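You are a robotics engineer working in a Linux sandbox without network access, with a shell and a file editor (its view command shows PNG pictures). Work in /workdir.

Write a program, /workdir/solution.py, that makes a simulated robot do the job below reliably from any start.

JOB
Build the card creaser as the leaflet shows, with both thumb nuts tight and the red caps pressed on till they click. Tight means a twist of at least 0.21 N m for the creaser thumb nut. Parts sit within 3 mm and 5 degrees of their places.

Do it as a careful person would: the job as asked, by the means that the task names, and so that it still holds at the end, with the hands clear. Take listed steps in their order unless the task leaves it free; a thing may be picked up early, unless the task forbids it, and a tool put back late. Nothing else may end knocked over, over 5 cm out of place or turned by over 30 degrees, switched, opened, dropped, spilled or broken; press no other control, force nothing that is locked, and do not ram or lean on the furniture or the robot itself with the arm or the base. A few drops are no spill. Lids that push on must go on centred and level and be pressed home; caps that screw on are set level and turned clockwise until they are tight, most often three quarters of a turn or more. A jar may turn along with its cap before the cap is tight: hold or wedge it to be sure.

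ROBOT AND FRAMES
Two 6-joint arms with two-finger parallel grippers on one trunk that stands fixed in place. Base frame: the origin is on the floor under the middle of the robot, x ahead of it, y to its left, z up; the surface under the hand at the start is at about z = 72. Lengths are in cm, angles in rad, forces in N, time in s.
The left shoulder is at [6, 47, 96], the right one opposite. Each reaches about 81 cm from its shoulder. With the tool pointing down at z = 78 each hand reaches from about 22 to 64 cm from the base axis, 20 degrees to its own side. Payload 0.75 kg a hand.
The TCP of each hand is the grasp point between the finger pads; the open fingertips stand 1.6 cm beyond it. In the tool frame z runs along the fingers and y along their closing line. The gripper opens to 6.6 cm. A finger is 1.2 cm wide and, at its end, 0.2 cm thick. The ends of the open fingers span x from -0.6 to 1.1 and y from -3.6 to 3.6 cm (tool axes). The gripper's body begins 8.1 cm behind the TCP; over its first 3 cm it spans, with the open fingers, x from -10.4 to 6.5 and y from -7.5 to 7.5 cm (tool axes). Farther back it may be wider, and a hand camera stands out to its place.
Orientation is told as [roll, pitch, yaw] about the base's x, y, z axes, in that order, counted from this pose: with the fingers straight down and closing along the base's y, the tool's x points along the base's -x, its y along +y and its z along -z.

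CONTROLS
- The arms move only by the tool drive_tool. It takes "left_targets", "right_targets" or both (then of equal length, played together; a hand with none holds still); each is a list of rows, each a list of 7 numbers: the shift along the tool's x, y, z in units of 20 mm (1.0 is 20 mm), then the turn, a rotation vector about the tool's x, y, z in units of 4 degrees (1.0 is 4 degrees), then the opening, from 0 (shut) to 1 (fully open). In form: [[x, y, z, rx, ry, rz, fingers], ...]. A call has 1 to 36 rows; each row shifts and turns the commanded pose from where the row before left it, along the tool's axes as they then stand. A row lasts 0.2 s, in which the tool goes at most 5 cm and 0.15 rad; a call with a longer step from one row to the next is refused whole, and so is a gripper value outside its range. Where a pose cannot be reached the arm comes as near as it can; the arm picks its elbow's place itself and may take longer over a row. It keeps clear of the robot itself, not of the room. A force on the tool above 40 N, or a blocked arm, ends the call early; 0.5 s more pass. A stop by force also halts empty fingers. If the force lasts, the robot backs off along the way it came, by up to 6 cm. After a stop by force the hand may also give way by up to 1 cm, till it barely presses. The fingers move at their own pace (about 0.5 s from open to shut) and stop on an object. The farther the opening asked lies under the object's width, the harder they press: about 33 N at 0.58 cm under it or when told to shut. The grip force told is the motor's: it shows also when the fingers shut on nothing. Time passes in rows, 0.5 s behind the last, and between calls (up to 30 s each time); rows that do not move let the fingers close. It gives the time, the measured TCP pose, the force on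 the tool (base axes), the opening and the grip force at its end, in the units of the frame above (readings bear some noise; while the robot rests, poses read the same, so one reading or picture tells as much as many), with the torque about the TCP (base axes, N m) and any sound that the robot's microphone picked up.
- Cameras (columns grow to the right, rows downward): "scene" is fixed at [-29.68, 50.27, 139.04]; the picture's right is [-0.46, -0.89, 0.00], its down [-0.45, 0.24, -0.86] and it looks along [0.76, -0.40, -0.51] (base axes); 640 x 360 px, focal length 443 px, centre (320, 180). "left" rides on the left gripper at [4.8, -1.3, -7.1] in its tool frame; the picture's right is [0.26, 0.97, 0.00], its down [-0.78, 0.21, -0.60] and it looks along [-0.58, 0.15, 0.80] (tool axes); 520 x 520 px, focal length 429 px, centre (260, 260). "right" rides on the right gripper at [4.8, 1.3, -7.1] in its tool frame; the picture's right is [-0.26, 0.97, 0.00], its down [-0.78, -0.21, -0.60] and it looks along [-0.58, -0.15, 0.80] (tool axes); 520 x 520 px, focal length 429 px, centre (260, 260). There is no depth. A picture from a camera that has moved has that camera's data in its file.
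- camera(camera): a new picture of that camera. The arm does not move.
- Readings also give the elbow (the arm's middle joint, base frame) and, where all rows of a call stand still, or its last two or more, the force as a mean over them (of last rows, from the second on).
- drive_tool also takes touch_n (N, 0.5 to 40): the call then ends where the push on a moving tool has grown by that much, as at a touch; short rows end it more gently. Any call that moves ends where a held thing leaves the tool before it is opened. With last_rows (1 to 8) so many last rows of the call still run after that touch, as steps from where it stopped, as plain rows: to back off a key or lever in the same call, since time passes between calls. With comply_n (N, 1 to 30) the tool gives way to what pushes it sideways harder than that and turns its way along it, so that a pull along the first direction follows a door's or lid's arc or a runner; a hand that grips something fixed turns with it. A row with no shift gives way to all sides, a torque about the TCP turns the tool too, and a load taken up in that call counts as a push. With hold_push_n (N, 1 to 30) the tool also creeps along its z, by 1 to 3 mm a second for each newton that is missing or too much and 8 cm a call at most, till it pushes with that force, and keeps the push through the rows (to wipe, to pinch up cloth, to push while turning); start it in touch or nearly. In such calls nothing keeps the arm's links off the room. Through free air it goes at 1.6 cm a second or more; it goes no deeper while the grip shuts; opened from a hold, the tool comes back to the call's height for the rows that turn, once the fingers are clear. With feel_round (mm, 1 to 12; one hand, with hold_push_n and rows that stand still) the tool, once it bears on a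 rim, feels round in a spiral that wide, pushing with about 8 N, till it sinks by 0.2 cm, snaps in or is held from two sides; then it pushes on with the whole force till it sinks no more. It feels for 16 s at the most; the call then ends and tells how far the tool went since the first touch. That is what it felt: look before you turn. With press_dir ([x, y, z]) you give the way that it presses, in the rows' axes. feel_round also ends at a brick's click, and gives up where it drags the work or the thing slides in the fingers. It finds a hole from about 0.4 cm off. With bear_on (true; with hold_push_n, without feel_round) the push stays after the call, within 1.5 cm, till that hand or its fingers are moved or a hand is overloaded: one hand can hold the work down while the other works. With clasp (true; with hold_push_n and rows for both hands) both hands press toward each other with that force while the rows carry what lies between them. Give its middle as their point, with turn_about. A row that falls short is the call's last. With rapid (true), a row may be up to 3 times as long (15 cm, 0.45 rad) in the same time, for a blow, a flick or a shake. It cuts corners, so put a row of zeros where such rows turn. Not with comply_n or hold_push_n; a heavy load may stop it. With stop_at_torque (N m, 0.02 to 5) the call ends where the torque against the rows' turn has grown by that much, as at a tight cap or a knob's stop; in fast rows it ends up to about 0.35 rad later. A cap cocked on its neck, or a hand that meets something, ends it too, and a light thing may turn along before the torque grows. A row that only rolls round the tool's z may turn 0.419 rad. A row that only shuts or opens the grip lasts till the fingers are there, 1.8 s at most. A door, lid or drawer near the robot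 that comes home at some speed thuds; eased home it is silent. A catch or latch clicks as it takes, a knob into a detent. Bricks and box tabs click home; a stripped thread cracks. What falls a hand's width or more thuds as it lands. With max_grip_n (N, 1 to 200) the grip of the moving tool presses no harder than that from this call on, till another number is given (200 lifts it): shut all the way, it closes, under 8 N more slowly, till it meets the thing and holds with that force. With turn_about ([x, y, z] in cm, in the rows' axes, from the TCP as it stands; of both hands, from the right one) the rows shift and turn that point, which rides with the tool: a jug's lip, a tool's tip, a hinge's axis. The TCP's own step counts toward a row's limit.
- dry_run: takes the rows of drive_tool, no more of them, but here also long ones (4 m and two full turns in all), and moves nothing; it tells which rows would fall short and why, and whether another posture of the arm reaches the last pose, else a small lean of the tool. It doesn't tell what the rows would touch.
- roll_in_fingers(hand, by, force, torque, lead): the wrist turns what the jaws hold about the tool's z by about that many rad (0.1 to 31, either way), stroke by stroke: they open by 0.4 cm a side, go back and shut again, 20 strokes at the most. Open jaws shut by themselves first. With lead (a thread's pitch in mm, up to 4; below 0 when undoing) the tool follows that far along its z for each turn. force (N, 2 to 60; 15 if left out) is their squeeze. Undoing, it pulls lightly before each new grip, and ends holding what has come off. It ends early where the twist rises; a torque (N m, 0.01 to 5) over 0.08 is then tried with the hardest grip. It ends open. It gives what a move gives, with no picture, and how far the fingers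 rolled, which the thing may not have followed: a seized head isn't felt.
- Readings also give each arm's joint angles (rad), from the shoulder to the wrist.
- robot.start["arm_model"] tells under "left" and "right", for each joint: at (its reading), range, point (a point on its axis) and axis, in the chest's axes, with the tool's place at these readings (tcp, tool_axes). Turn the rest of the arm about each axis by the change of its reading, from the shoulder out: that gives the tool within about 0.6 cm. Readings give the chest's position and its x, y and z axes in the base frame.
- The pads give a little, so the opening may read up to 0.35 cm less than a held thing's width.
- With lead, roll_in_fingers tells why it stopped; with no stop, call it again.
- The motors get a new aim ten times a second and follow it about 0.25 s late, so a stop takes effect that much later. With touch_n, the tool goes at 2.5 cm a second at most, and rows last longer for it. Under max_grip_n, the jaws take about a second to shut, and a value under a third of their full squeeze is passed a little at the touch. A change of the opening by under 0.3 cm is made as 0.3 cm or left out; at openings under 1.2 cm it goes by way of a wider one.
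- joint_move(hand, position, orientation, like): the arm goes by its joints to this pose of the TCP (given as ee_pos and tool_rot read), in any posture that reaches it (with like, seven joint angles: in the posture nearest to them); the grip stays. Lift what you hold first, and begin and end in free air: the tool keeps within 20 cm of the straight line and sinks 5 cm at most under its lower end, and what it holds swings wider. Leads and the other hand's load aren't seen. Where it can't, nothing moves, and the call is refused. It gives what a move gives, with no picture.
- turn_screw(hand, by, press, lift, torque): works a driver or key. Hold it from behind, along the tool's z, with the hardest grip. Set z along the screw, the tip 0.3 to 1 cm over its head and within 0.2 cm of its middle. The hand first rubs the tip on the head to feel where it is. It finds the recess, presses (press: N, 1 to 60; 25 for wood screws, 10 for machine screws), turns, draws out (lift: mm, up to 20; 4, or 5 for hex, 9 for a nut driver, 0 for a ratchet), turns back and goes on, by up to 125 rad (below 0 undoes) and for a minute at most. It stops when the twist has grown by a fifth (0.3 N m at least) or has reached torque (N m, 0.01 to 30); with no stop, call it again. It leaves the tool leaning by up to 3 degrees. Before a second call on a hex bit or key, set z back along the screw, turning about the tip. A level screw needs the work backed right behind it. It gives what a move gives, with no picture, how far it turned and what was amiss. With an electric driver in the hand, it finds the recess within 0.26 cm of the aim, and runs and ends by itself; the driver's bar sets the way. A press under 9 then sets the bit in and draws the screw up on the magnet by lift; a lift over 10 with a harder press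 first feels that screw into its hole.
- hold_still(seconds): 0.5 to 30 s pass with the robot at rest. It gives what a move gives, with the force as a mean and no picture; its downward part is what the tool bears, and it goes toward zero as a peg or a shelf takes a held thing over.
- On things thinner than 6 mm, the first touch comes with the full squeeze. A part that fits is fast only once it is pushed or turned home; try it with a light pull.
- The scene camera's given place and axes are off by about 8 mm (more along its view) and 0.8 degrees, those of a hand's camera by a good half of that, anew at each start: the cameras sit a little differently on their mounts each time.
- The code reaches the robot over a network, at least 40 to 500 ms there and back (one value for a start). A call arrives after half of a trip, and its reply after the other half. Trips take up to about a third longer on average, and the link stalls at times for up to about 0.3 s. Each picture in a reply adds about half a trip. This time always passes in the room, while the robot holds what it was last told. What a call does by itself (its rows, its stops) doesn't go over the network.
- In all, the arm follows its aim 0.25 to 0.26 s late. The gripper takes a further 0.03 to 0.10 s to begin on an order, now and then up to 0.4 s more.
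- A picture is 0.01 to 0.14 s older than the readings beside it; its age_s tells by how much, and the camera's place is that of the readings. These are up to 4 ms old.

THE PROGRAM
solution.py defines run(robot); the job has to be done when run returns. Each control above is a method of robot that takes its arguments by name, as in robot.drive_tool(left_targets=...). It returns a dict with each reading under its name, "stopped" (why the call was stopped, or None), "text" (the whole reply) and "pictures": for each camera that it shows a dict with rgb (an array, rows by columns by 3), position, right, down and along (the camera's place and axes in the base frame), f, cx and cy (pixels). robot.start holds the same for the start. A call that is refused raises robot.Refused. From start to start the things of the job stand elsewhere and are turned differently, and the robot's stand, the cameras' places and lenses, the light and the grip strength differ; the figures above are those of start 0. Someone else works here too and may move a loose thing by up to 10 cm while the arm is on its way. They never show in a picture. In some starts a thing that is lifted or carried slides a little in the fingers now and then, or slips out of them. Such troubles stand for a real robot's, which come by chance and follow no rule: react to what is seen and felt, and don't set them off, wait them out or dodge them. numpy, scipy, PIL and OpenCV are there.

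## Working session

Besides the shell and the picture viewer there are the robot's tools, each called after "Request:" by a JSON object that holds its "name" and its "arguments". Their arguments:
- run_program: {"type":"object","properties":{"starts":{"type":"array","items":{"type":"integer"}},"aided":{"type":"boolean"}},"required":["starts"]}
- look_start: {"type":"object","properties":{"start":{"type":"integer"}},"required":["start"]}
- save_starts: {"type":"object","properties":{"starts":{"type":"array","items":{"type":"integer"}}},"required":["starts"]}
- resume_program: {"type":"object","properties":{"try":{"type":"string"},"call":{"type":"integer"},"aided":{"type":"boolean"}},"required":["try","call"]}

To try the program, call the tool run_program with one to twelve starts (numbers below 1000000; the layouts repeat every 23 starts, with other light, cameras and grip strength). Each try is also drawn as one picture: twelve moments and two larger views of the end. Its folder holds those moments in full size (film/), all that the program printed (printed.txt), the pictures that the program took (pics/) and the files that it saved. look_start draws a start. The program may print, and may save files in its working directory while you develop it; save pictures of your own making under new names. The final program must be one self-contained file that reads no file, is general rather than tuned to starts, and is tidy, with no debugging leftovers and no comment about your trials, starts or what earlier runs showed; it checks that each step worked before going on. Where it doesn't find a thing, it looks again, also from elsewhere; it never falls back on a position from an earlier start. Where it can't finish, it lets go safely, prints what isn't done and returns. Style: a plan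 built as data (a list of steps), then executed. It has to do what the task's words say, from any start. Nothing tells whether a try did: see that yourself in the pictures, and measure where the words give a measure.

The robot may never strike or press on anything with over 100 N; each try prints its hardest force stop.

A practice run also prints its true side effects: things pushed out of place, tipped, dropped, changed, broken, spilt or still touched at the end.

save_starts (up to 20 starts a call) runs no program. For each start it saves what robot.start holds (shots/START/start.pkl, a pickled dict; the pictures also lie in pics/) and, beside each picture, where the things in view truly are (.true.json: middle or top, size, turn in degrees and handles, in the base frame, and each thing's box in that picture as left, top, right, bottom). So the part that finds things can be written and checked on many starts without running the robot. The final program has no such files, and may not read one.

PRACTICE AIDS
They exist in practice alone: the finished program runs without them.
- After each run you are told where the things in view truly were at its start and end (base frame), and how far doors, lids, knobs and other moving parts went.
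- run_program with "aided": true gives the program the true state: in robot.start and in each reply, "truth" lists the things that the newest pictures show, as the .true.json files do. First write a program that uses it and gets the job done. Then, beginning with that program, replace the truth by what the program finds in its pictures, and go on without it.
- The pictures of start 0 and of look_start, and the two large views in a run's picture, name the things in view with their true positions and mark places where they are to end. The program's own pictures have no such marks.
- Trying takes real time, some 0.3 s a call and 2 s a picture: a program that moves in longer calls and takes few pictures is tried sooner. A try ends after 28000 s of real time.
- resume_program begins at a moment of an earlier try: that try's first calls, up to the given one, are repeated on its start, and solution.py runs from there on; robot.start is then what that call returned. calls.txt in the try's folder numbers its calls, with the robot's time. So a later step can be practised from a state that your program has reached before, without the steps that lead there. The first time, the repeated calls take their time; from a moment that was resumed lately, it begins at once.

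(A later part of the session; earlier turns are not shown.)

Request:
{"name": "run_program", "arguments": {"starts": [58,59,60,61,62,63,64,65,66,67,68,69], "aided": true}}

```text
start 58: the program ran to its end; ended at 3158 s after 1317 calls; force stops 0; side effects: none; picture: runs/041_start58/film.png
truly, at the start (base frame, cm): steel axle middle [46.0, -21.5, 79.0], turned -90.0 degrees; steel axle middle [46.0, -27.5, 79.0], turned -90.0 degrees; creasing wheel middle [22.6, 5.4, 73.9], turned 76.0 degrees; spacer ring middle [52.4, 22.3, 73.9], turned -89.0 degrees; creasing wheel middle [22.8, 22.6, 73.9], turned -72.0 degrees; spacer ring middle [44.0, 10.6, 73.9], turned -103.0 degrees; creasing wheel middle [32.6, 11.0, 73.9], turned 94.0 degrees; spacer ring middle [40.6, 32.8, 73.9], turned 85.0 degrees; creasing wheel middle [23.6, 32.7, 73.9], turned 143.0 degrees; spacer ring middle [51.9, -1.4, 73.9], turned 104.0 degrees; creasing wheel middle [53.1, 15.1, 73.7], turned -66.0 degrees; spacer ring middle [53.3, 30.3, 73.4], turned -127.0 degrees; post sleeve middle [25.4, -23.8, 76.8], turned 80.0 degrees; post sleeve middle [28.6, -37.3, 76.8], turned 65.0 degrees; bridge plate middle [46.5, -4.0, 73.7], turned -90.0 degrees; feed guide middle [46.0, -34.0, 77.8], turned -90.0 degrees
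truly, at the end (base frame, cm): creasing wheel middle [35.4, -5.1, 77.1], turned -179.0 degrees; creasing wheel middle [35.4, -0.7, 81.3], turned 25.0 degrees; post sleeve middle [35.5, -10.4, 78.6], turned 109.0 degrees; bridge plate middle [35.4, -2.8, 82.6], turned -90.0 degrees; feed guide middle [30.6, -4.1, 77.7], turned -90.0 degrees; creaser thumb nut middle [35.4, 4.6, 83.9], turned -82.0 degrees; beech axle block middle [45.6, -28.2, 74.6], turned -90.0 degrees; red carton top front flap middle [59.4, 20.0, 91.9], turned to -52.8 degrees (shut 90.0, open 0.0); card creaser leaflet middle [62.4, 57.1, 85.3], turned -63.0 degrees; plain carton top front flap middle [70.0, -31.4, 94.4], turned to 2.0 degrees (shut 90.0, open 0.0)
truly, parts that move: red carton top front flap turns from 90 (shut) to 0 (open) degrees: -52.8 at the start, -52.8 to -52.8 on the way, -52.8 at the end; plain carton top front flap turns from 90 (shut) to 0 (open) degrees: 2 at the start, 2 to 2 on the way, 2 at the end
The creaser is built.

start 59: the program ran to its end; ended at 298 s after 144 calls; force stops 0; side effects: none; picture: runs/041_start59/film.png
truly, at the start (base frame, cm): steel axle middle [56.0, -31.5, 79.0], turned -90.0 degrees; steel axle middle [56.0, -37.5, 79.0], turned -90.0 degrees; creasing wheel middle [38.7, 21.3, 73.9], turned 90.0 degrees; spacer ring middle [62.1, 11.5, 73.9], turned 92.0 degrees; creasing wheel middle [38.0, 11.5, 73.9], turned -90.0 degrees; spacer ring middle [42.2, 2.3, 73.9], turned -144.0 degrees; creasing wheel middle [56.2, 0.4, 73.9], turned 63.0 degrees; spacer ring middle [47.1, 17.5, 73.9], turned -33.0 degrees; creasing wheel middle [48.5, 24.2, 73.9], turned -162.0 degrees; spacer ring middle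 [50.5, 10.8, 73.9], turned -110.0 degrees; creasing wheel middle [32.8, -12.2, 73.9], turned 21.0 degrees; spacer ring middle [63.7, 20.7, 73.3], turned -179.0 degrees; post sleeve middle [55.6, -50.7, 76.8], turned 170.0 degrees; post sleeve middle [34.4, -21.1, 76.8], turned 66.0 degrees; bridge plate middle [62.4, -16.4, 73.7], turned 141.0 degrees; feed guide middle [56.0, -44.0, 77.8], turned -90.0 degrees
truly, at the end (base frame, cm): steel axle middle [56.0, -31.5, 79.0], turned -90.0 degrees; steel axle middle [52.9, -10.6, 73.7], turned 31.0 degrees; creasing wheel middle [38.7, 21.3, 73.9], turned 90.0 degrees; spacer ring middle [62.1, 11.5, 73.9], turned 92.0 degrees; creasing wheel middle [38.0, 11.5, 73.9], turned -90.0 degrees; spacer ring middle [42.2, 2.3, 73.9], turned -144.0 degrees; creasing wheel middle [56.2, 0.4, 73.9], turned 63.0 degrees; spacer ring middle [47.1, 17.5, 73.9], turned -33.0 degrees; creasing wheel middle [48.5, 24.2, 73.9], turned -162.0 degrees; spacer ring middle [50.5, 10.8, 73.9], turned -110.0 degrees; creasing wheel middle [32.8, -12.2, 73.9], turned 21.0 degrees; spacer ring middle [63.7, 20.7, 73.3], turned -179.0 degrees; post sleeve middle [55.6, -50.7, 76.8], turned 170.0 degrees; post sleeve middle [34.4, -21.1, 76.8], turned 66.0 degrees; bridge plate middle [62.4, -16.4, 73.7], turned 141.0 degrees; feed guide middle [56.0, -44.0, 77.8], turned -90.0 degrees
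Traceback (most recent call last):
  File "solution.py", line 701, in likeness
    apart = np.min([(((tones - middle) / spread) ** 2).sum(-1) for middle, spread in np.float32(kind.tones)], 0)
ValueError: zero-size array to reduction operation minimum which has no identity

start 60: the program ran to its end; ended at 2932 s after 1288 calls; force stops 0; side effects: none; picture: runs/041_start60/film.png
truly, at the start (base frame, cm): steel axle middle [46.0, -21.5, 79.0], turned -90.0 degrees; steel axle middle [46.0, -27.5, 79.0], turned -90.0 degrees; creasing wheel middle [28.0, 30.0, 73.9], turned -90.0 degrees; spacer ring middle [50.8, 28.4, 73.9], turned 152.0 degrees; creasing wheel middle [23.5, 8.0, 73.9], turned -13.0 degrees; spacer ring middle [42.2, 30.5, 73.9], turned -178.0 degrees; creasing wheel middle [32.5, 13.7, 73.9], turned -150.0 degrees; spacer ring middle [53.4, 12.3, 73.4], turned 90.0 degrees; creasing wheel middle [36.5, 30.0, 73.9], turned -90.0 degrees; spacer ring middle [45.6, 14.6, 73.9], turned -70.0 degrees; creasing wheel middle [51.4, 21.2, 73.9], turned 23.0 degrees; spacer ring middle [44.3, 19.5, 73.9], turned 19.0 degrees; post sleeve middle [33.3, -37.6, 76.8], turned -78.0 degrees; post sleeve middle [23.7, 1.3, 76.8], turned -166.0 degrees; bridge plate middle [47.1, -0.2, 73.7], turned -102.0 degrees; feed guide middle [46.0, -34.0, 77.8], turned -90.0 degrees
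truly, at the end (base frame, cm): creasing wheel middle [35.6, -1.0, 78.5], turned 29.0 degrees; creasing wheel middle [35.5, -5.5, 79.9], turned 74.0 degrees; creasing wheel middle [35.5, -5.4, 77.1], turned -141.0 degrees; creasing wheel middle [35.6, -1.0, 75.7], turned 17.0 degrees; creasing wheel middle [35.6, -1.1, 81.3], turned -128.0 degrees; post sleeve middle [35.4, -10.7, 78.6], turned -20.0 degrees; post sleeve middle [35.7, 4.2, 78.6], turned 148.0 degrees; bridge plate middle [35.6, -3.3, 82.6], turned -91.0 degrees; feed guide middle [30.8, -4.4, 77.7], turned -91.0 degrees; creaser thumb nut middle [35.5, -10.7, 83.9], turned 110.0 degrees; creaser thumb nut middle [35.7, 4.3, 83.9], turned -111.0 degrees; axle cap middle [35.6, -5.5, 84.2], turned -98.0 degrees; axle cap middle [35.6, -1.0, 84.3], turned -65.0 degrees; beech axle block middle [45.8, -28.3, 74.6], turned -89.0 degrees; red carton top front flap middle [59.4, 20.0, 91.9], turned to -52.8 degrees (shut 90.0, open 0.0); plain carton top front flap middle [70.0, -31.4, 94.4], turned to 2.0 degrees (shut 90.0, open 0.0)
truly, parts that move: red carton top front flap turns from 90 (shut) to 0 (open) degrees: -52.8 at the start, -52.8 to -52.8 on the way, -52.8 at the end; plain carton top front flap turns from 90 (shut) to 0 (open) degrees: 2 at the start, 2 to 2 on the way, 2 at the end
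The creaser is built.

start 61: the program ran to its end; ended at 3277 s after 1305 calls; force stops 0; side effects: none; picture: runs/041_start61/film.png
truly, at the start (base frame, cm): steel axle middle [56.0, -31.5, 79.0], turned -90.0 degrees; steel axle middle [56.0, -37.5, 79.0], turned -90.0 degrees; creasing wheel middle [38.0, 20.0, 73.9], turned -90.0 degrees; spacer ring middle [60.4, 17.0, 73.9], turned 114.0 degrees; creasing wheel middle [33.3, 11.0, 73.9], turned 170.0 degrees; creasing wheel middle [46.3, 3.6, 73.9], turned -29.0 degrees; spacer ring middle [59.1, 7.7, 73.9], turned -148.0 degrees; creasing wheel middle [46.5, 20.0, 73.9], turned -90.0 degrees; spacer ring middle [58.9, 1.9, 73.9], turned 52.0 degrees; creasing wheel middle [50.2, 11.9, 73.9], turned -85.0 degrees; spacer ring middle [31.7, 0.9, 73.4], turned -82.0 degrees; post sleeve middle [45.9, -38.1, 76.8], turned 46.0 degrees; post sleeve middle [44.7, -49.3, 76.8], turned -13.0 degrees; bridge plate middle [56.5, -14.0, 73.7], turned -90.0 degrees; feed guide middle [56.0, -44.0, 77.8], turned -90.0 degrees; creaser thumb nut middle [33.9, -40.2, 74.0], turned -4.0 degrees
truly, at the end (base frame, cm): steel axle middle [45.5, -15.0, 78.9], turned -8.0 degrees; steel axle middle [45.3, -10.6, 78.9], turned -10.0 degrees; creasing wheel middle [45.5, -14.9, 79.9], turned 17.0 degrees; spacer ring middle [45.5, -14.9, 81.3], turned 5.0 degrees; creasing wheel middle [45.3, -10.6, 81.3], turned -84.0 degrees; post sleeve middle [45.2, -5.3, 78.6], turned 106.0 degrees; post sleeve middle [45.6, -20.3, 78.6], turned 40.0 degrees; bridge plate middle [45.4, -12.7, 82.6], turned -88.0 degrees; feed guide middle [40.6, -14.1, 77.7], turned -88.0 degrees; creaser thumb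 nut middle [45.6, -20.3, 83.9], turned -48.0 degrees; creaser thumb nut middle [45.1, -5.3, 83.9], turned -74.0 degrees; axle cap middle [45.3, -10.6, 84.2], turned 86.0 degrees; axle cap middle [45.5, -14.9, 84.2], turned -33.0 degrees; beech axle block middle [55.8, -38.0, 74.6], turned -90.0 degrees
The creaser is built.

start 62: the program ran to its end; ended at 5370 s after 2075 calls; force stops 0; side effects: none; picture: runs/041_start62/film.png
truly, at the start (base frame, cm): steel axle middle [46.0, -6.5, 79.0], turned -90.0 degrees; steel axle middle [46.0, -12.5, 79.0], turned -90.0 degrees; creasing wheel middle [34.3, 45.0, 73.9], turned -77.0 degrees; spacer ring middle [37.6, 29.3, 73.9], turned -139.0 degrees; creasing wheel middle [43.8, 25.6, 73.9], turned -173.0 degrees; spacer ring middle [26.6, 30.7, 73.9], turned 165.0 degrees; creasing wheel middle [51.6, 36.6, 73.9], turned 124.0 degrees; spacer ring middle [24.3, 45.7, 73.9], turned -72.0 degrees; creasing wheel middle [51.5, 27.8, 73.9], turned 24.0 degrees; spacer ring middle [21.8, 11.8, 73.4], turned 19.0 degrees; creasing wheel middle [25.4, 37.2, 73.9], turned -87.0 degrees; spacer ring middle [25.3, 50.8, 73.4], turned 143.0 degrees; post sleeve middle [25.3, -0.7, 76.8], turned -179.0 degrees; post sleeve middle [37.8, -31.2, 73.1], turned -1.0 degrees; bridge plate middle [51.1, 13.1, 73.7], turned 173.0 degrees; feed guide middle [46.0, -19.0, 77.8], turned -90.0 degrees
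truly, at the end (base frame, cm): creasing wheel middle [35.5, 9.8, 77.1], turned -135.0 degrees; creasing wheel middle [35.5, 9.8, 79.9], turned -176.0 degrees; creasing wheel middle [35.5, 14.1, 81.3], turned 113.0 degrees; post sleeve middle [35.4, 4.4, 78.6], turned 111.0 degrees; bridge plate middle [35.5, 12.0, 82.6], turned -90.0 degrees; feed guide middle [45.9, -19.2, 77.8], turned -90.0 degrees; creaser thumb nut middle [35.4, 4.5, 83.9], turned 111.0 degrees; creaser thumb nut middle [35.6, 19.5, 83.9], turned 70.0 degrees; axle cap middle [35.5, 14.1, 84.2], turned -76.0 degrees; axle cap middle [35.5, 9.8, 84.3], turned 27.0 degrees; red carton top front flap middle [59.4, 35.0, 91.9], turned to -52.8 degrees (shut 90.0, open 0.0); red carton middle [63.2, 35.2, 80.8], turned -87.0 degrees; small carton top front flap middle [69.3, -43.0, 87.4], turned to 48.2 degrees (shut 90.0, open 0.0); creaser base middle [33.9, 12.0, 79.0], turned -90.0 degrees
truly, parts that move: red carton top front flap turns from 90 (shut) to 0 (open) degrees: -52.8 at the start, -52.8 to -52.8 on the way, -52.8 at the end; small carton top front flap turns from 90 (shut) to 0 (open) degrees: 48.2 at the start, 48.2 to 48.2 on the way, 48.2 at the end
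Stopped because no cap was found that the arms can bring to its place. Not done: right cap, feed guide

start 63: the program ran to its end; ended at 2397 s after 1096 calls; force stops 0; side effects: none; picture: runs/041_start63/film.png
truly, at the start (base frame, cm): steel axle middle [51.0, -31.5, 79.0], turned -90.0 degrees; steel axle middle [51.0, -37.5, 79.0], turned -90.0 degrees; creasing wheel middle [31.8, 21.3, 73.9], turned 131.0 degrees; spacer ring middle [36.2, 3.9, 73.9], turned -123.0 degrees; creasing wheel middle [28.1, -4.7, 73.9], turned -134.0 degrees; spacer ring middle [41.1, 23.3, 73.9], turned 81.0 degrees; creasing wheel middle [32.7, 11.2, 73.9], turned -61.0 degrees; spacer ring middle [26.6, 3.0, 73.4], turned 176.0 degrees; creasing wheel middle [58.0, 15.7, 73.7], turned -118.0 degrees; spacer ring middle [29.9, -17.9, 73.9], turned -66.0 degrees; creasing wheel middle [51.0, 3.9, 73.9], turned -104.0 degrees; spacer ring middle [58.7, 3.6, 73.3], turned -94.0 degrees; post sleeve middle [27.7, -35.7, 76.8], turned -122.0 degrees; post sleeve middle [44.9, -50.1, 76.8], turned -61.0 degrees; bridge plate middle [57.3, -16.8, 73.7], turned -129.0 degrees; feed guide middle [51.0, -44.0, 77.8], turned -90.0 degrees
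truly, at the end (base frame, cm): steel axle middle [40.5, -15.2, 78.9], turned -12.0 degrees; steel axle middle [40.6, -10.8, 78.9], turned -13.0 degrees; creasing wheel middle [40.6, -10.8, 75.7], turned -122.0 degrees; creasing wheel middle [40.6, -15.3, 77.1], turned 179.0 degrees; creasing wheel middle [40.6, -10.8, 81.3], turned 146.0 degrees; creasing wheel middle [40.6, -15.3, 79.9], turned -61.0 degrees; spacer ring middle [40.6, -15.3, 81.3], turned 118.0 degrees; post sleeve middle [40.5, -20.5, 78.6], turned -113.0 degrees; bridge plate middle [40.6, -13.0, 82.6], turned -90.0 degrees; feed guide middle [35.8, -14.2, 77.7], turned -90.0 degrees; creaser thumb nut middle [40.6, -5.5, 83.9], turned -180.0 degrees; creaser thumb nut middle [40.5, -20.5, 83.9], turned 8.0 degrees; axle cap middle [40.6, -10.8, 84.2], turned -41.0 degrees; axle cap middle [40.5, -15.2, 84.2], turned 166.0 degrees; beech axle block middle [51.0, -38.0, 74.6], turned -90.0 degrees; creaser base middle [39.0, -13.0, 79.0], turned -90.0 degrees
The creaser is built.

start 64: the program ran to its end; ended at 3027 s after 1208 calls; force stops 0; side effects: none; picture: runs/041_start64/film.png
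truly, at the start (base frame, cm): steel axle middle [46.0, -16.5, 79.0], turned -90.0 degrees; steel axle middle [46.0, -22.5, 79.0], turned -90.0 degrees; creasing wheel middle [23.8, 38.4, 73.9], turned -146.0 degrees; spacer ring middle [53.3, 22.7, 73.4], turned 102.0 degrees; creasing wheel middle [24.7, 27.2, 73.9], turned -77.0 degrees; spacer ring middle [45.9, 34.4, 73.9], turned -169.0 degrees; creasing wheel middle [25.4, 18.6, 73.9], turned -159.0 degrees; spacer ring middle [52.3, 33.7, 73.9], turned 43.0 degrees; creasing wheel middle [38.3, 35.6, 73.9], turned 35.0 degrees; spacer ring middle [53.8, 17.6, 73.4], turned -63.0 degrees; creasing wheel middle [38.1, 19.0, 73.9], turned 153.0 degrees; spacer ring middle [21.7, 5.3, 73.4], turned 22.0 degrees; post sleeve middle [46.1, -6.1, 76.8], turned -77.0 degrees; post sleeve middle [47.5, -11.0, 76.8], turned -1.0 degrees; bridge plate middle [52.7, 4.3, 73.7], turned 158.0 degrees; feed guide middle [46.0, -29.0, 77.8], turned -90.0 degrees
truly, at the end (base frame, cm): creasing wheel middle [35.6, 4.1, 81.3], turned 125.0 degrees; creasing wheel middle [35.5, -0.3, 79.9], turned 33.0 degrees; creasing wheel middle [35.5, 4.1, 78.5], turned -53.0 degrees; creasing wheel middle [35.5, 4.2, 75.7], turned 110.0 degrees; creasing wheel middle [35.5, -0.3, 77.1], turned 98.0 degrees; post sleeve middle [35.5, -5.6, 78.6], turned 29.0 degrees; bridge plate middle [35.5, 1.9, 82.6], turned 90.0 degrees; feed guide middle [30.7, 0.8, 77.7], turned -90.0 degrees; creaser thumb nut middle [35.5, 9.5, 83.9], turned 0.0 degrees; axle cap middle [35.5, 4.1, 84.2], turned -13.0 degrees; axle cap middle [35.5, -0.3, 84.3], turned 124.0 degrees; red carton top front flap middle [59.4, 25.0, 91.9], turned to -52.8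 degrees (shut 90.0, open 0.0); beech axle block middle [45.7, -23.2, 74.6], turned -90.0 degrees; card creaser leaflet middle [62.3, 63.6, 85.3], turned -64.0 degrees
truly, parts that move: red carton top front flap turns from 90 (shut) to 0 (open) degrees: -52.8 at the start, -52.8 to -52.8 on the way, -52.8 at the end
The creaser is built.

start 65: the program ran to its end; ended at 1967 s after 751 calls; force stops 0; side effects: none; picture: runs/041_start65/film.png
truly, at the start (base frame, cm): steel axle middle [51.0, -26.5, 79.0], turned -90.0 degrees; steel axle middle [51.0, -32.5, 79.0], turned -90.0 degrees; creasing wheel middle [29.7, 28.9, 73.9], turned 144.0 degrees; spacer ring middle [55.9, 8.4, 73.9], turned -79.0 degrees; creasing wheel middle [33.0, 16.5, 73.9], turned -90.0 degrees; spacer ring middle [50.3, 6.5, 73.9], turned -176.0 degrees; creasing wheel middle [35.4, 9.0, 73.9], turned 51.0 degrees; spacer ring middle [58.4, 0.5, 73.4], turned 79.0 degrees; creasing wheel middle [44.0, 27.3, 73.9], turned 56.0 degrees; spacer ring middle [58.5, 21.0, 73.4], turned -96.0 degrees; creasing wheel middle [41.5, 16.5, 73.9], turned -90.0 degrees; post sleeve middle [56.8, -12.3, 76.8], turned 135.0 degrees; post sleeve middle [28.0, -11.9, 76.8], turned 127.0 degrees; bridge plate middle [51.5, -9.0, 73.7], turned -90.0 degrees; feed guide middle [51.0, -39.0, 77.8], turned -90.0 degrees; creaser thumb nut middle [34.9, -45.7, 74.0], turned 105.0 degrees
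truly, at the end (base frame, cm): steel axle middle [40.3, -6.0, 79.0], turned -33.0 degrees; creasing wheel middle [40.4, -10.3, 79.9], turned -125.0 degrees; creasing wheel middle [33.0, 16.5, 73.9], turned -90.0 degrees; spacer ring middle [65.2, -4.2, 72.7], turned 97.0 degrees; creasing wheel middle [40.5, -10.2, 77.1], turned 148.0 degrees; spacer ring middle [40.3, -6.0, 79.9], turned 68.0 degrees; creasing wheel middle [40.4, -6.0, 78.5], turned -75.0 degrees; post sleeve middle [56.8, -12.3, 76.8], turned 135.0 degrees; post sleeve middle [28.0, -11.9, 76.8], turned 127.0 degrees; bridge plate middle [51.5, -9.0, 73.7], turned -90.0 degrees; feed guide middle [50.9, -39.1, 77.8], turned -89.0 degrees; creaser thumb nut middle [34.9, -45.7, 74.0], turned 105.0 degrees; creaser thumb nut middle [41.3, -43.6, 74.0], turned -5.0 degrees; axle cap middle [56.8, -43.8, 74.1], turned 169.0 degrees; axle cap middle [39.3, -21.1, 74.1], turned -110.0 degrees; beech axle block middle [50.8, -33.1, 74.6], turned -89.0 degrees
Stopped because the ring isn't where it was. Not done: ring of layer 5, wheel of layer 5, left sleeve, right sleeve, bridge, left nut, right nut, left cap, right cap, feed guide

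start 66: the program ran to its end; ended at 3570 s after 1493 calls; force stops 0; side effects: none; picture: runs/041_start66/film.png
truly, at the start (base frame, cm): steel axle middle [56.0, -21.5, 79.0], turned -90.0 degrees; steel axle middle [56.0, -27.5, 79.0], turned -90.0 degrees; creasing wheel middle [33.9, 33.1, 73.9], turned 42.0 degrees; spacer ring middle [42.3, 11.5, 73.9], turned -128.0 degrees; creasing wheel middle [36.8, 24.3, 73.9], turned -65.0 degrees; spacer ring middle [59.5, 23.0, 73.9], turned -79.0 degrees; creasing wheel middle [35.1, 12.9, 73.9], turned 93.0 degrees; spacer ring middle [51.4, 16.4, 73.9], turned -90.0 degrees; creasing wheel middle [44.0, 33.1, 73.9], turned -159.0 degrees; spacer ring middle [60.9, 1.2, 73.9], turned -2.0 degrees; creasing wheel middle [60.8, 29.7, 73.9], turned -82.0 degrees; spacer ring middle [46.2, 22.6, 73.9], turned 119.0 degrees; post sleeve middle [60.7, -44.8, 73.1], turned -7.0 degrees; post sleeve middle [61.8, -29.4, 76.8], turned -3.0 degrees; bridge plate middle [63.0, -9.0, 73.6], turned -9.0 degrees; feed guide middle [56.0, -34.0, 77.8], turned -90.0 degrees
truly, at the end (base frame, cm): steel axle middle [45.3, -4.9, 78.9], turned -51.0 degrees; steel axle middle [45.1, -0.5, 78.9], turned -76.0 degrees; creasing wheel middle [45.2, -0.5, 75.7], turned 180.0 degrees; creasing wheel middle [45.1, -0.5, 78.5], turned 86.0 degrees; creasing wheel middle [45.1, -0.6, 81.3], turned 139.0 degrees; creasing wheel middle [45.3, -4.9, 77.1], turned 52.0 degrees; creasing wheel middle [45.3, -4.9, 79.9], turned -156.0 degrees; post sleeve middle [45.4, -10.2, 78.6], turned -81.0 degrees; post sleeve middle [45.0, 4.8, 78.6], turned -4.0 degrees; bridge plate middle [45.2, -2.8, 82.6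], turned 92.0 degrees; feed guide middle [40.4, -4.0, 77.7], turned -88.0 degrees; creaser thumb nut middle [45.4, -10.2, 83.9], turned -61.0 degrees; creaser thumb nut middle [45.0, 4.8, 83.9], turned -35.0 degrees; axle cap middle [45.3, -4.9, 84.2], turned 48.0 degrees; axle cap middle [45.1, -0.5, 84.2], turned -55.0 degrees; beech axle block middle [55.9, -28.2, 74.6], turned -90.0 degrees
The creaser is built.

start 67: the program ran to its end; ended at 2622 s after 1175 calls; force stops 0; side effects: none; picture: runs/041_start67/film.png
truly, at the start (base frame, cm): steel axle middle [51.0, -21.5, 79.0], turned -90.0 degrees; steel axle middle [51.0, -27.5, 79.0], turned -90.0 degrees; creasing wheel middle [33.6, 32.5, 73.9], turned 145.0 degrees; spacer ring middle [39.2, 11.5, 73.9], turned 131.0 degrees; creasing wheel middle [33.0, 21.5, 73.9], turned -90.0 degrees; spacer ring middle [44.6, 11.4, 73.9], turned -178.0 degrees; creasing wheel middle [43.5, 32.4, 73.9], turned 89.0 degrees; spacer ring middle [48.8, 4.8, 73.9], turned 73.0 degrees; creasing wheel middle [56.4, 22.2, 73.9], turned -2.0 degrees; spacer ring middle [48.7, 18.8, 73.9], turned -98.0 degrees; creasing wheel middle [43.3, 24.6, 73.9], turned 170.0 degrees; spacer ring middle [48.0, -0.3, 73.9], turned 10.0 degrees; post sleeve middle [56.1, 9.1, 76.8], turned 2.0 degrees; post sleeve middle [62.0, -36.7, 73.1], turned 96.0 degrees; bridge plate middle [57.2, -7.7, 73.7], turned -105.0 degrees; feed guide middle [51.0, -34.0, 77.8], turned -90.0 degrees
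truly, at the end (base frame, cm): creasing wheel middle [40.4, -5.3, 79.9], turned -134.0 degrees; creasing wheel middle [40.5, -1.0, 78.5], turned -26.0 degrees; creasing wheel middle [40.4, -5.3, 77.1], turned 122.0 degrees; creasing wheel middle [40.4, -1.0, 81.3], turned -123.0 degrees; creasing wheel middle [40.5, -1.0, 75.7], turned -70.0 degrees; post sleeve middle [40.5, 4.4, 78.6], turned -89.0 degrees; post sleeve middle [40.4, -10.7, 78.6], turned 112.0 degrees; bridge plate middle [40.4, -3.2, 82.6], turned -91.0 degrees; feed guide middle [35.6, -4.3, 77.7], turned -90.0 degrees; creaser thumb nut middle [40.5, 4.3, 83.9], turned 24.0 degrees; creaser thumb nut middle [40.4, -10.7, 83.9], turned 63.0 degrees; axle cap middle [40.4, -1.0, 84.2], turned -117.0 degrees; axle cap middle [40.4, -5.3, 84.2], turned 99.0 degrees; beech axle block middle [50.6, -28.3, 74.6], turned -91.0 degrees; red carton top front flap middle [64.4, 20.0, 91.9], turned to -52.8 degrees (shut 90.0, open 0.0)
truly, parts that move: red carton top front flap turns from 90 (shut) to 0 (open) degrees: -52.8 at the start, -52.8 to -52.8 on the way, -52.8 at the end
The creaser is built.

start 68: the program ran to its end; ended at 4391 s after 1674 calls; force stops 0; side effects: none; picture: runs/041_start68/film.png
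truly, at the start (base frame, cm): steel axle middle [51.0, -16.5, 79.0], turned -90.0 degrees; steel axle middle [51.0, -22.5, 79.0], turned -90.0 degrees; creasing wheel middle [29.7, 36.8, 73.9], turned 139.0 degrees; spacer ring middle [43.1, 40.8, 73.4], turned 16.0 degrees; creasing wheel middle [28.5, 26.4, 73.9], turned 165.0 degrees; spacer ring middle [56.2, 31.8, 73.9], turned -44.0 degrees; creasing wheel middle [58.1, 9.1, 73.7], turned -157.0 degrees; spacer ring middle [41.3, 28.4, 73.9], turned -122.0 degrees; creasing wheel middle [47.7, 27.4, 73.9], turned -91.0 degrees; spacer ring middle [55.7, 19.8, 73.9], turned 102.0 degrees; creasing wheel middle [28.5, 12.5, 73.9], turned 94.0 degrees; post sleeve middle [44.8, -17.6, 76.8], turned -106.0 degrees; post sleeve middle [56.9, -4.3, 76.8], turned 19.0 degrees; bridge plate middle [51.5, 1.0, 73.7], turned -90.0 degrees; feed guide middle [51.0, -29.0, 77.8], turned -90.0 degrees; creaser thumb nut middle [28.8, -23.3, 74.0], turned 164.0 degrees
truly, at the end (base frame, cm): steel axle middle [40.5, 4.2, 78.9], turned -56.0 degrees; creasing wheel middle [40.5, -0.2, 79.9], turned -114.0 degrees; creasing wheel middle [40.5, 4.2, 78.5], turned 123.0 degrees; creasing wheel middle [40.5, 4.2, 81.3], turned -9.0 degrees; creasing wheel middle [40.5, -0.2, 77.1], turned -120.0 degrees; creasing wheel middle [40.5, 4.1, 75.7], turned -147.0 degrees; spacer ring middle [40.5, -0.2, 81.3], turned 50.0 degrees; post sleeve middle [40.5, -5.5, 78.6], turned -76.0 degrees; post sleeve middle [40.6, 9.5, 78.6], turned 39.0 degrees; bridge plate middle [50.3, -0.8, 74.9], turned -84.0 degrees; feed guide middle [50.8, -29.1, 77.8], turned -89.0 degrees; creaser thumb nut middle [28.8, -23.3, 74.0], turned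 164.0 degrees; creaser thumb nut middle [30.0, -34.0, 74.0], turned -92.0 degrees; axle cap middle [42.9, -23.6, 74.1], turned 113.0 degrees; axle cap middle [43.0, -12.5, 74.1], turned -158.0 degrees; red carton top front flap middle [64.4, 25.0, 91.9], turned to -52.8 degrees (shut 90.0, open 0.0)
truly, parts that move: red carton top front flap turns from 90 (shut) to 0 (open) degrees: -52.8 at the start, -52.8 to -52.8 on the way, -52.8 at the end
Stopped because no bridge was found that the arms can bring to its place. Not done: bridge, left nut, right nut, left cap, right cap, feed guide

start 69: the program ran to its end; ended at 5357 s after 2127 calls; force stops 0; side effects: none; picture: runs/041_start69/film.png
truly, at the start (base frame, cm): steel axle middle [56.0, -26.5, 79.0], turned -90.0 degrees; steel axle middle [56.0, -32.5, 79.0], turned -90.0 degrees; creasing wheel middle [38.0, 25.0, 73.9], turned -90.0 degrees; spacer ring middle [31.7, 27.0, 73.4], turned -179.0 degrees; creasing wheel middle [49.0, 9.6, 73.9], turned 179.0 degrees; spacer ring middle [52.6, -5.0, 73.9], turned 103.0 degrees; creasing wheel middle [33.2, -10.4, 73.9], turned 108.0 degrees; spacer ring middle [59.9, 10.1, 73.9], turned 115.0 degrees; creasing wheel middle [49.1, 27.3, 73.9], turned -161.0 degrees; spacer ring middle [40.6, 6.4, 73.9], turned -33.0 degrees; creasing wheel middle [37.8, 17.1, 73.9], turned -151.0 degrees; spacer ring middle [61.3, 20.3, 73.9], turned -137.0 degrees; post sleeve middle [43.3, -26.6, 76.8], turned -52.0 degrees; post sleeve middle [48.0, -37.8, 76.8], turned -103.0 degrees; bridge plate middle [63.3, -13.2, 73.4], turned -85.0 degrees; feed guide middle [56.0, -39.0, 77.8], turned -90.0 degrees
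truly, at the end (base frame, cm): creasing wheel middle [45.0, -5.5, 81.3], turned -179.0 degrees; creasing wheel middle [45.2, -9.9, 79.9], turned -173.0 degrees; post sleeve middle [45.5, -15.2, 78.6], turned -38.0 degrees; bridge plate middle [45.1, -7.7, 82.6], turned -87.0 degrees; feed guide middle [55.7, -39.1, 77.8], turned -90.0 degrees; creaser thumb nut middle [37.9, 23.3, 74.0], turned -89.0 degrees; creaser thumb nut middle [44.7, -0.2, 83.9], turned -121.0 degrees; axle cap middle [38.0, -45.6, 74.1], turned -20.0 degrees; axle cap middle [62.1, -39.3, 74.1], turned 66.0 degrees; beech axle block middle [55.7, -33.1, 74.6], turned -90.0 degrees
Stopped because the nut didn't go on. Not done: left nut, right nut, left cap, right cap, feed guide
```

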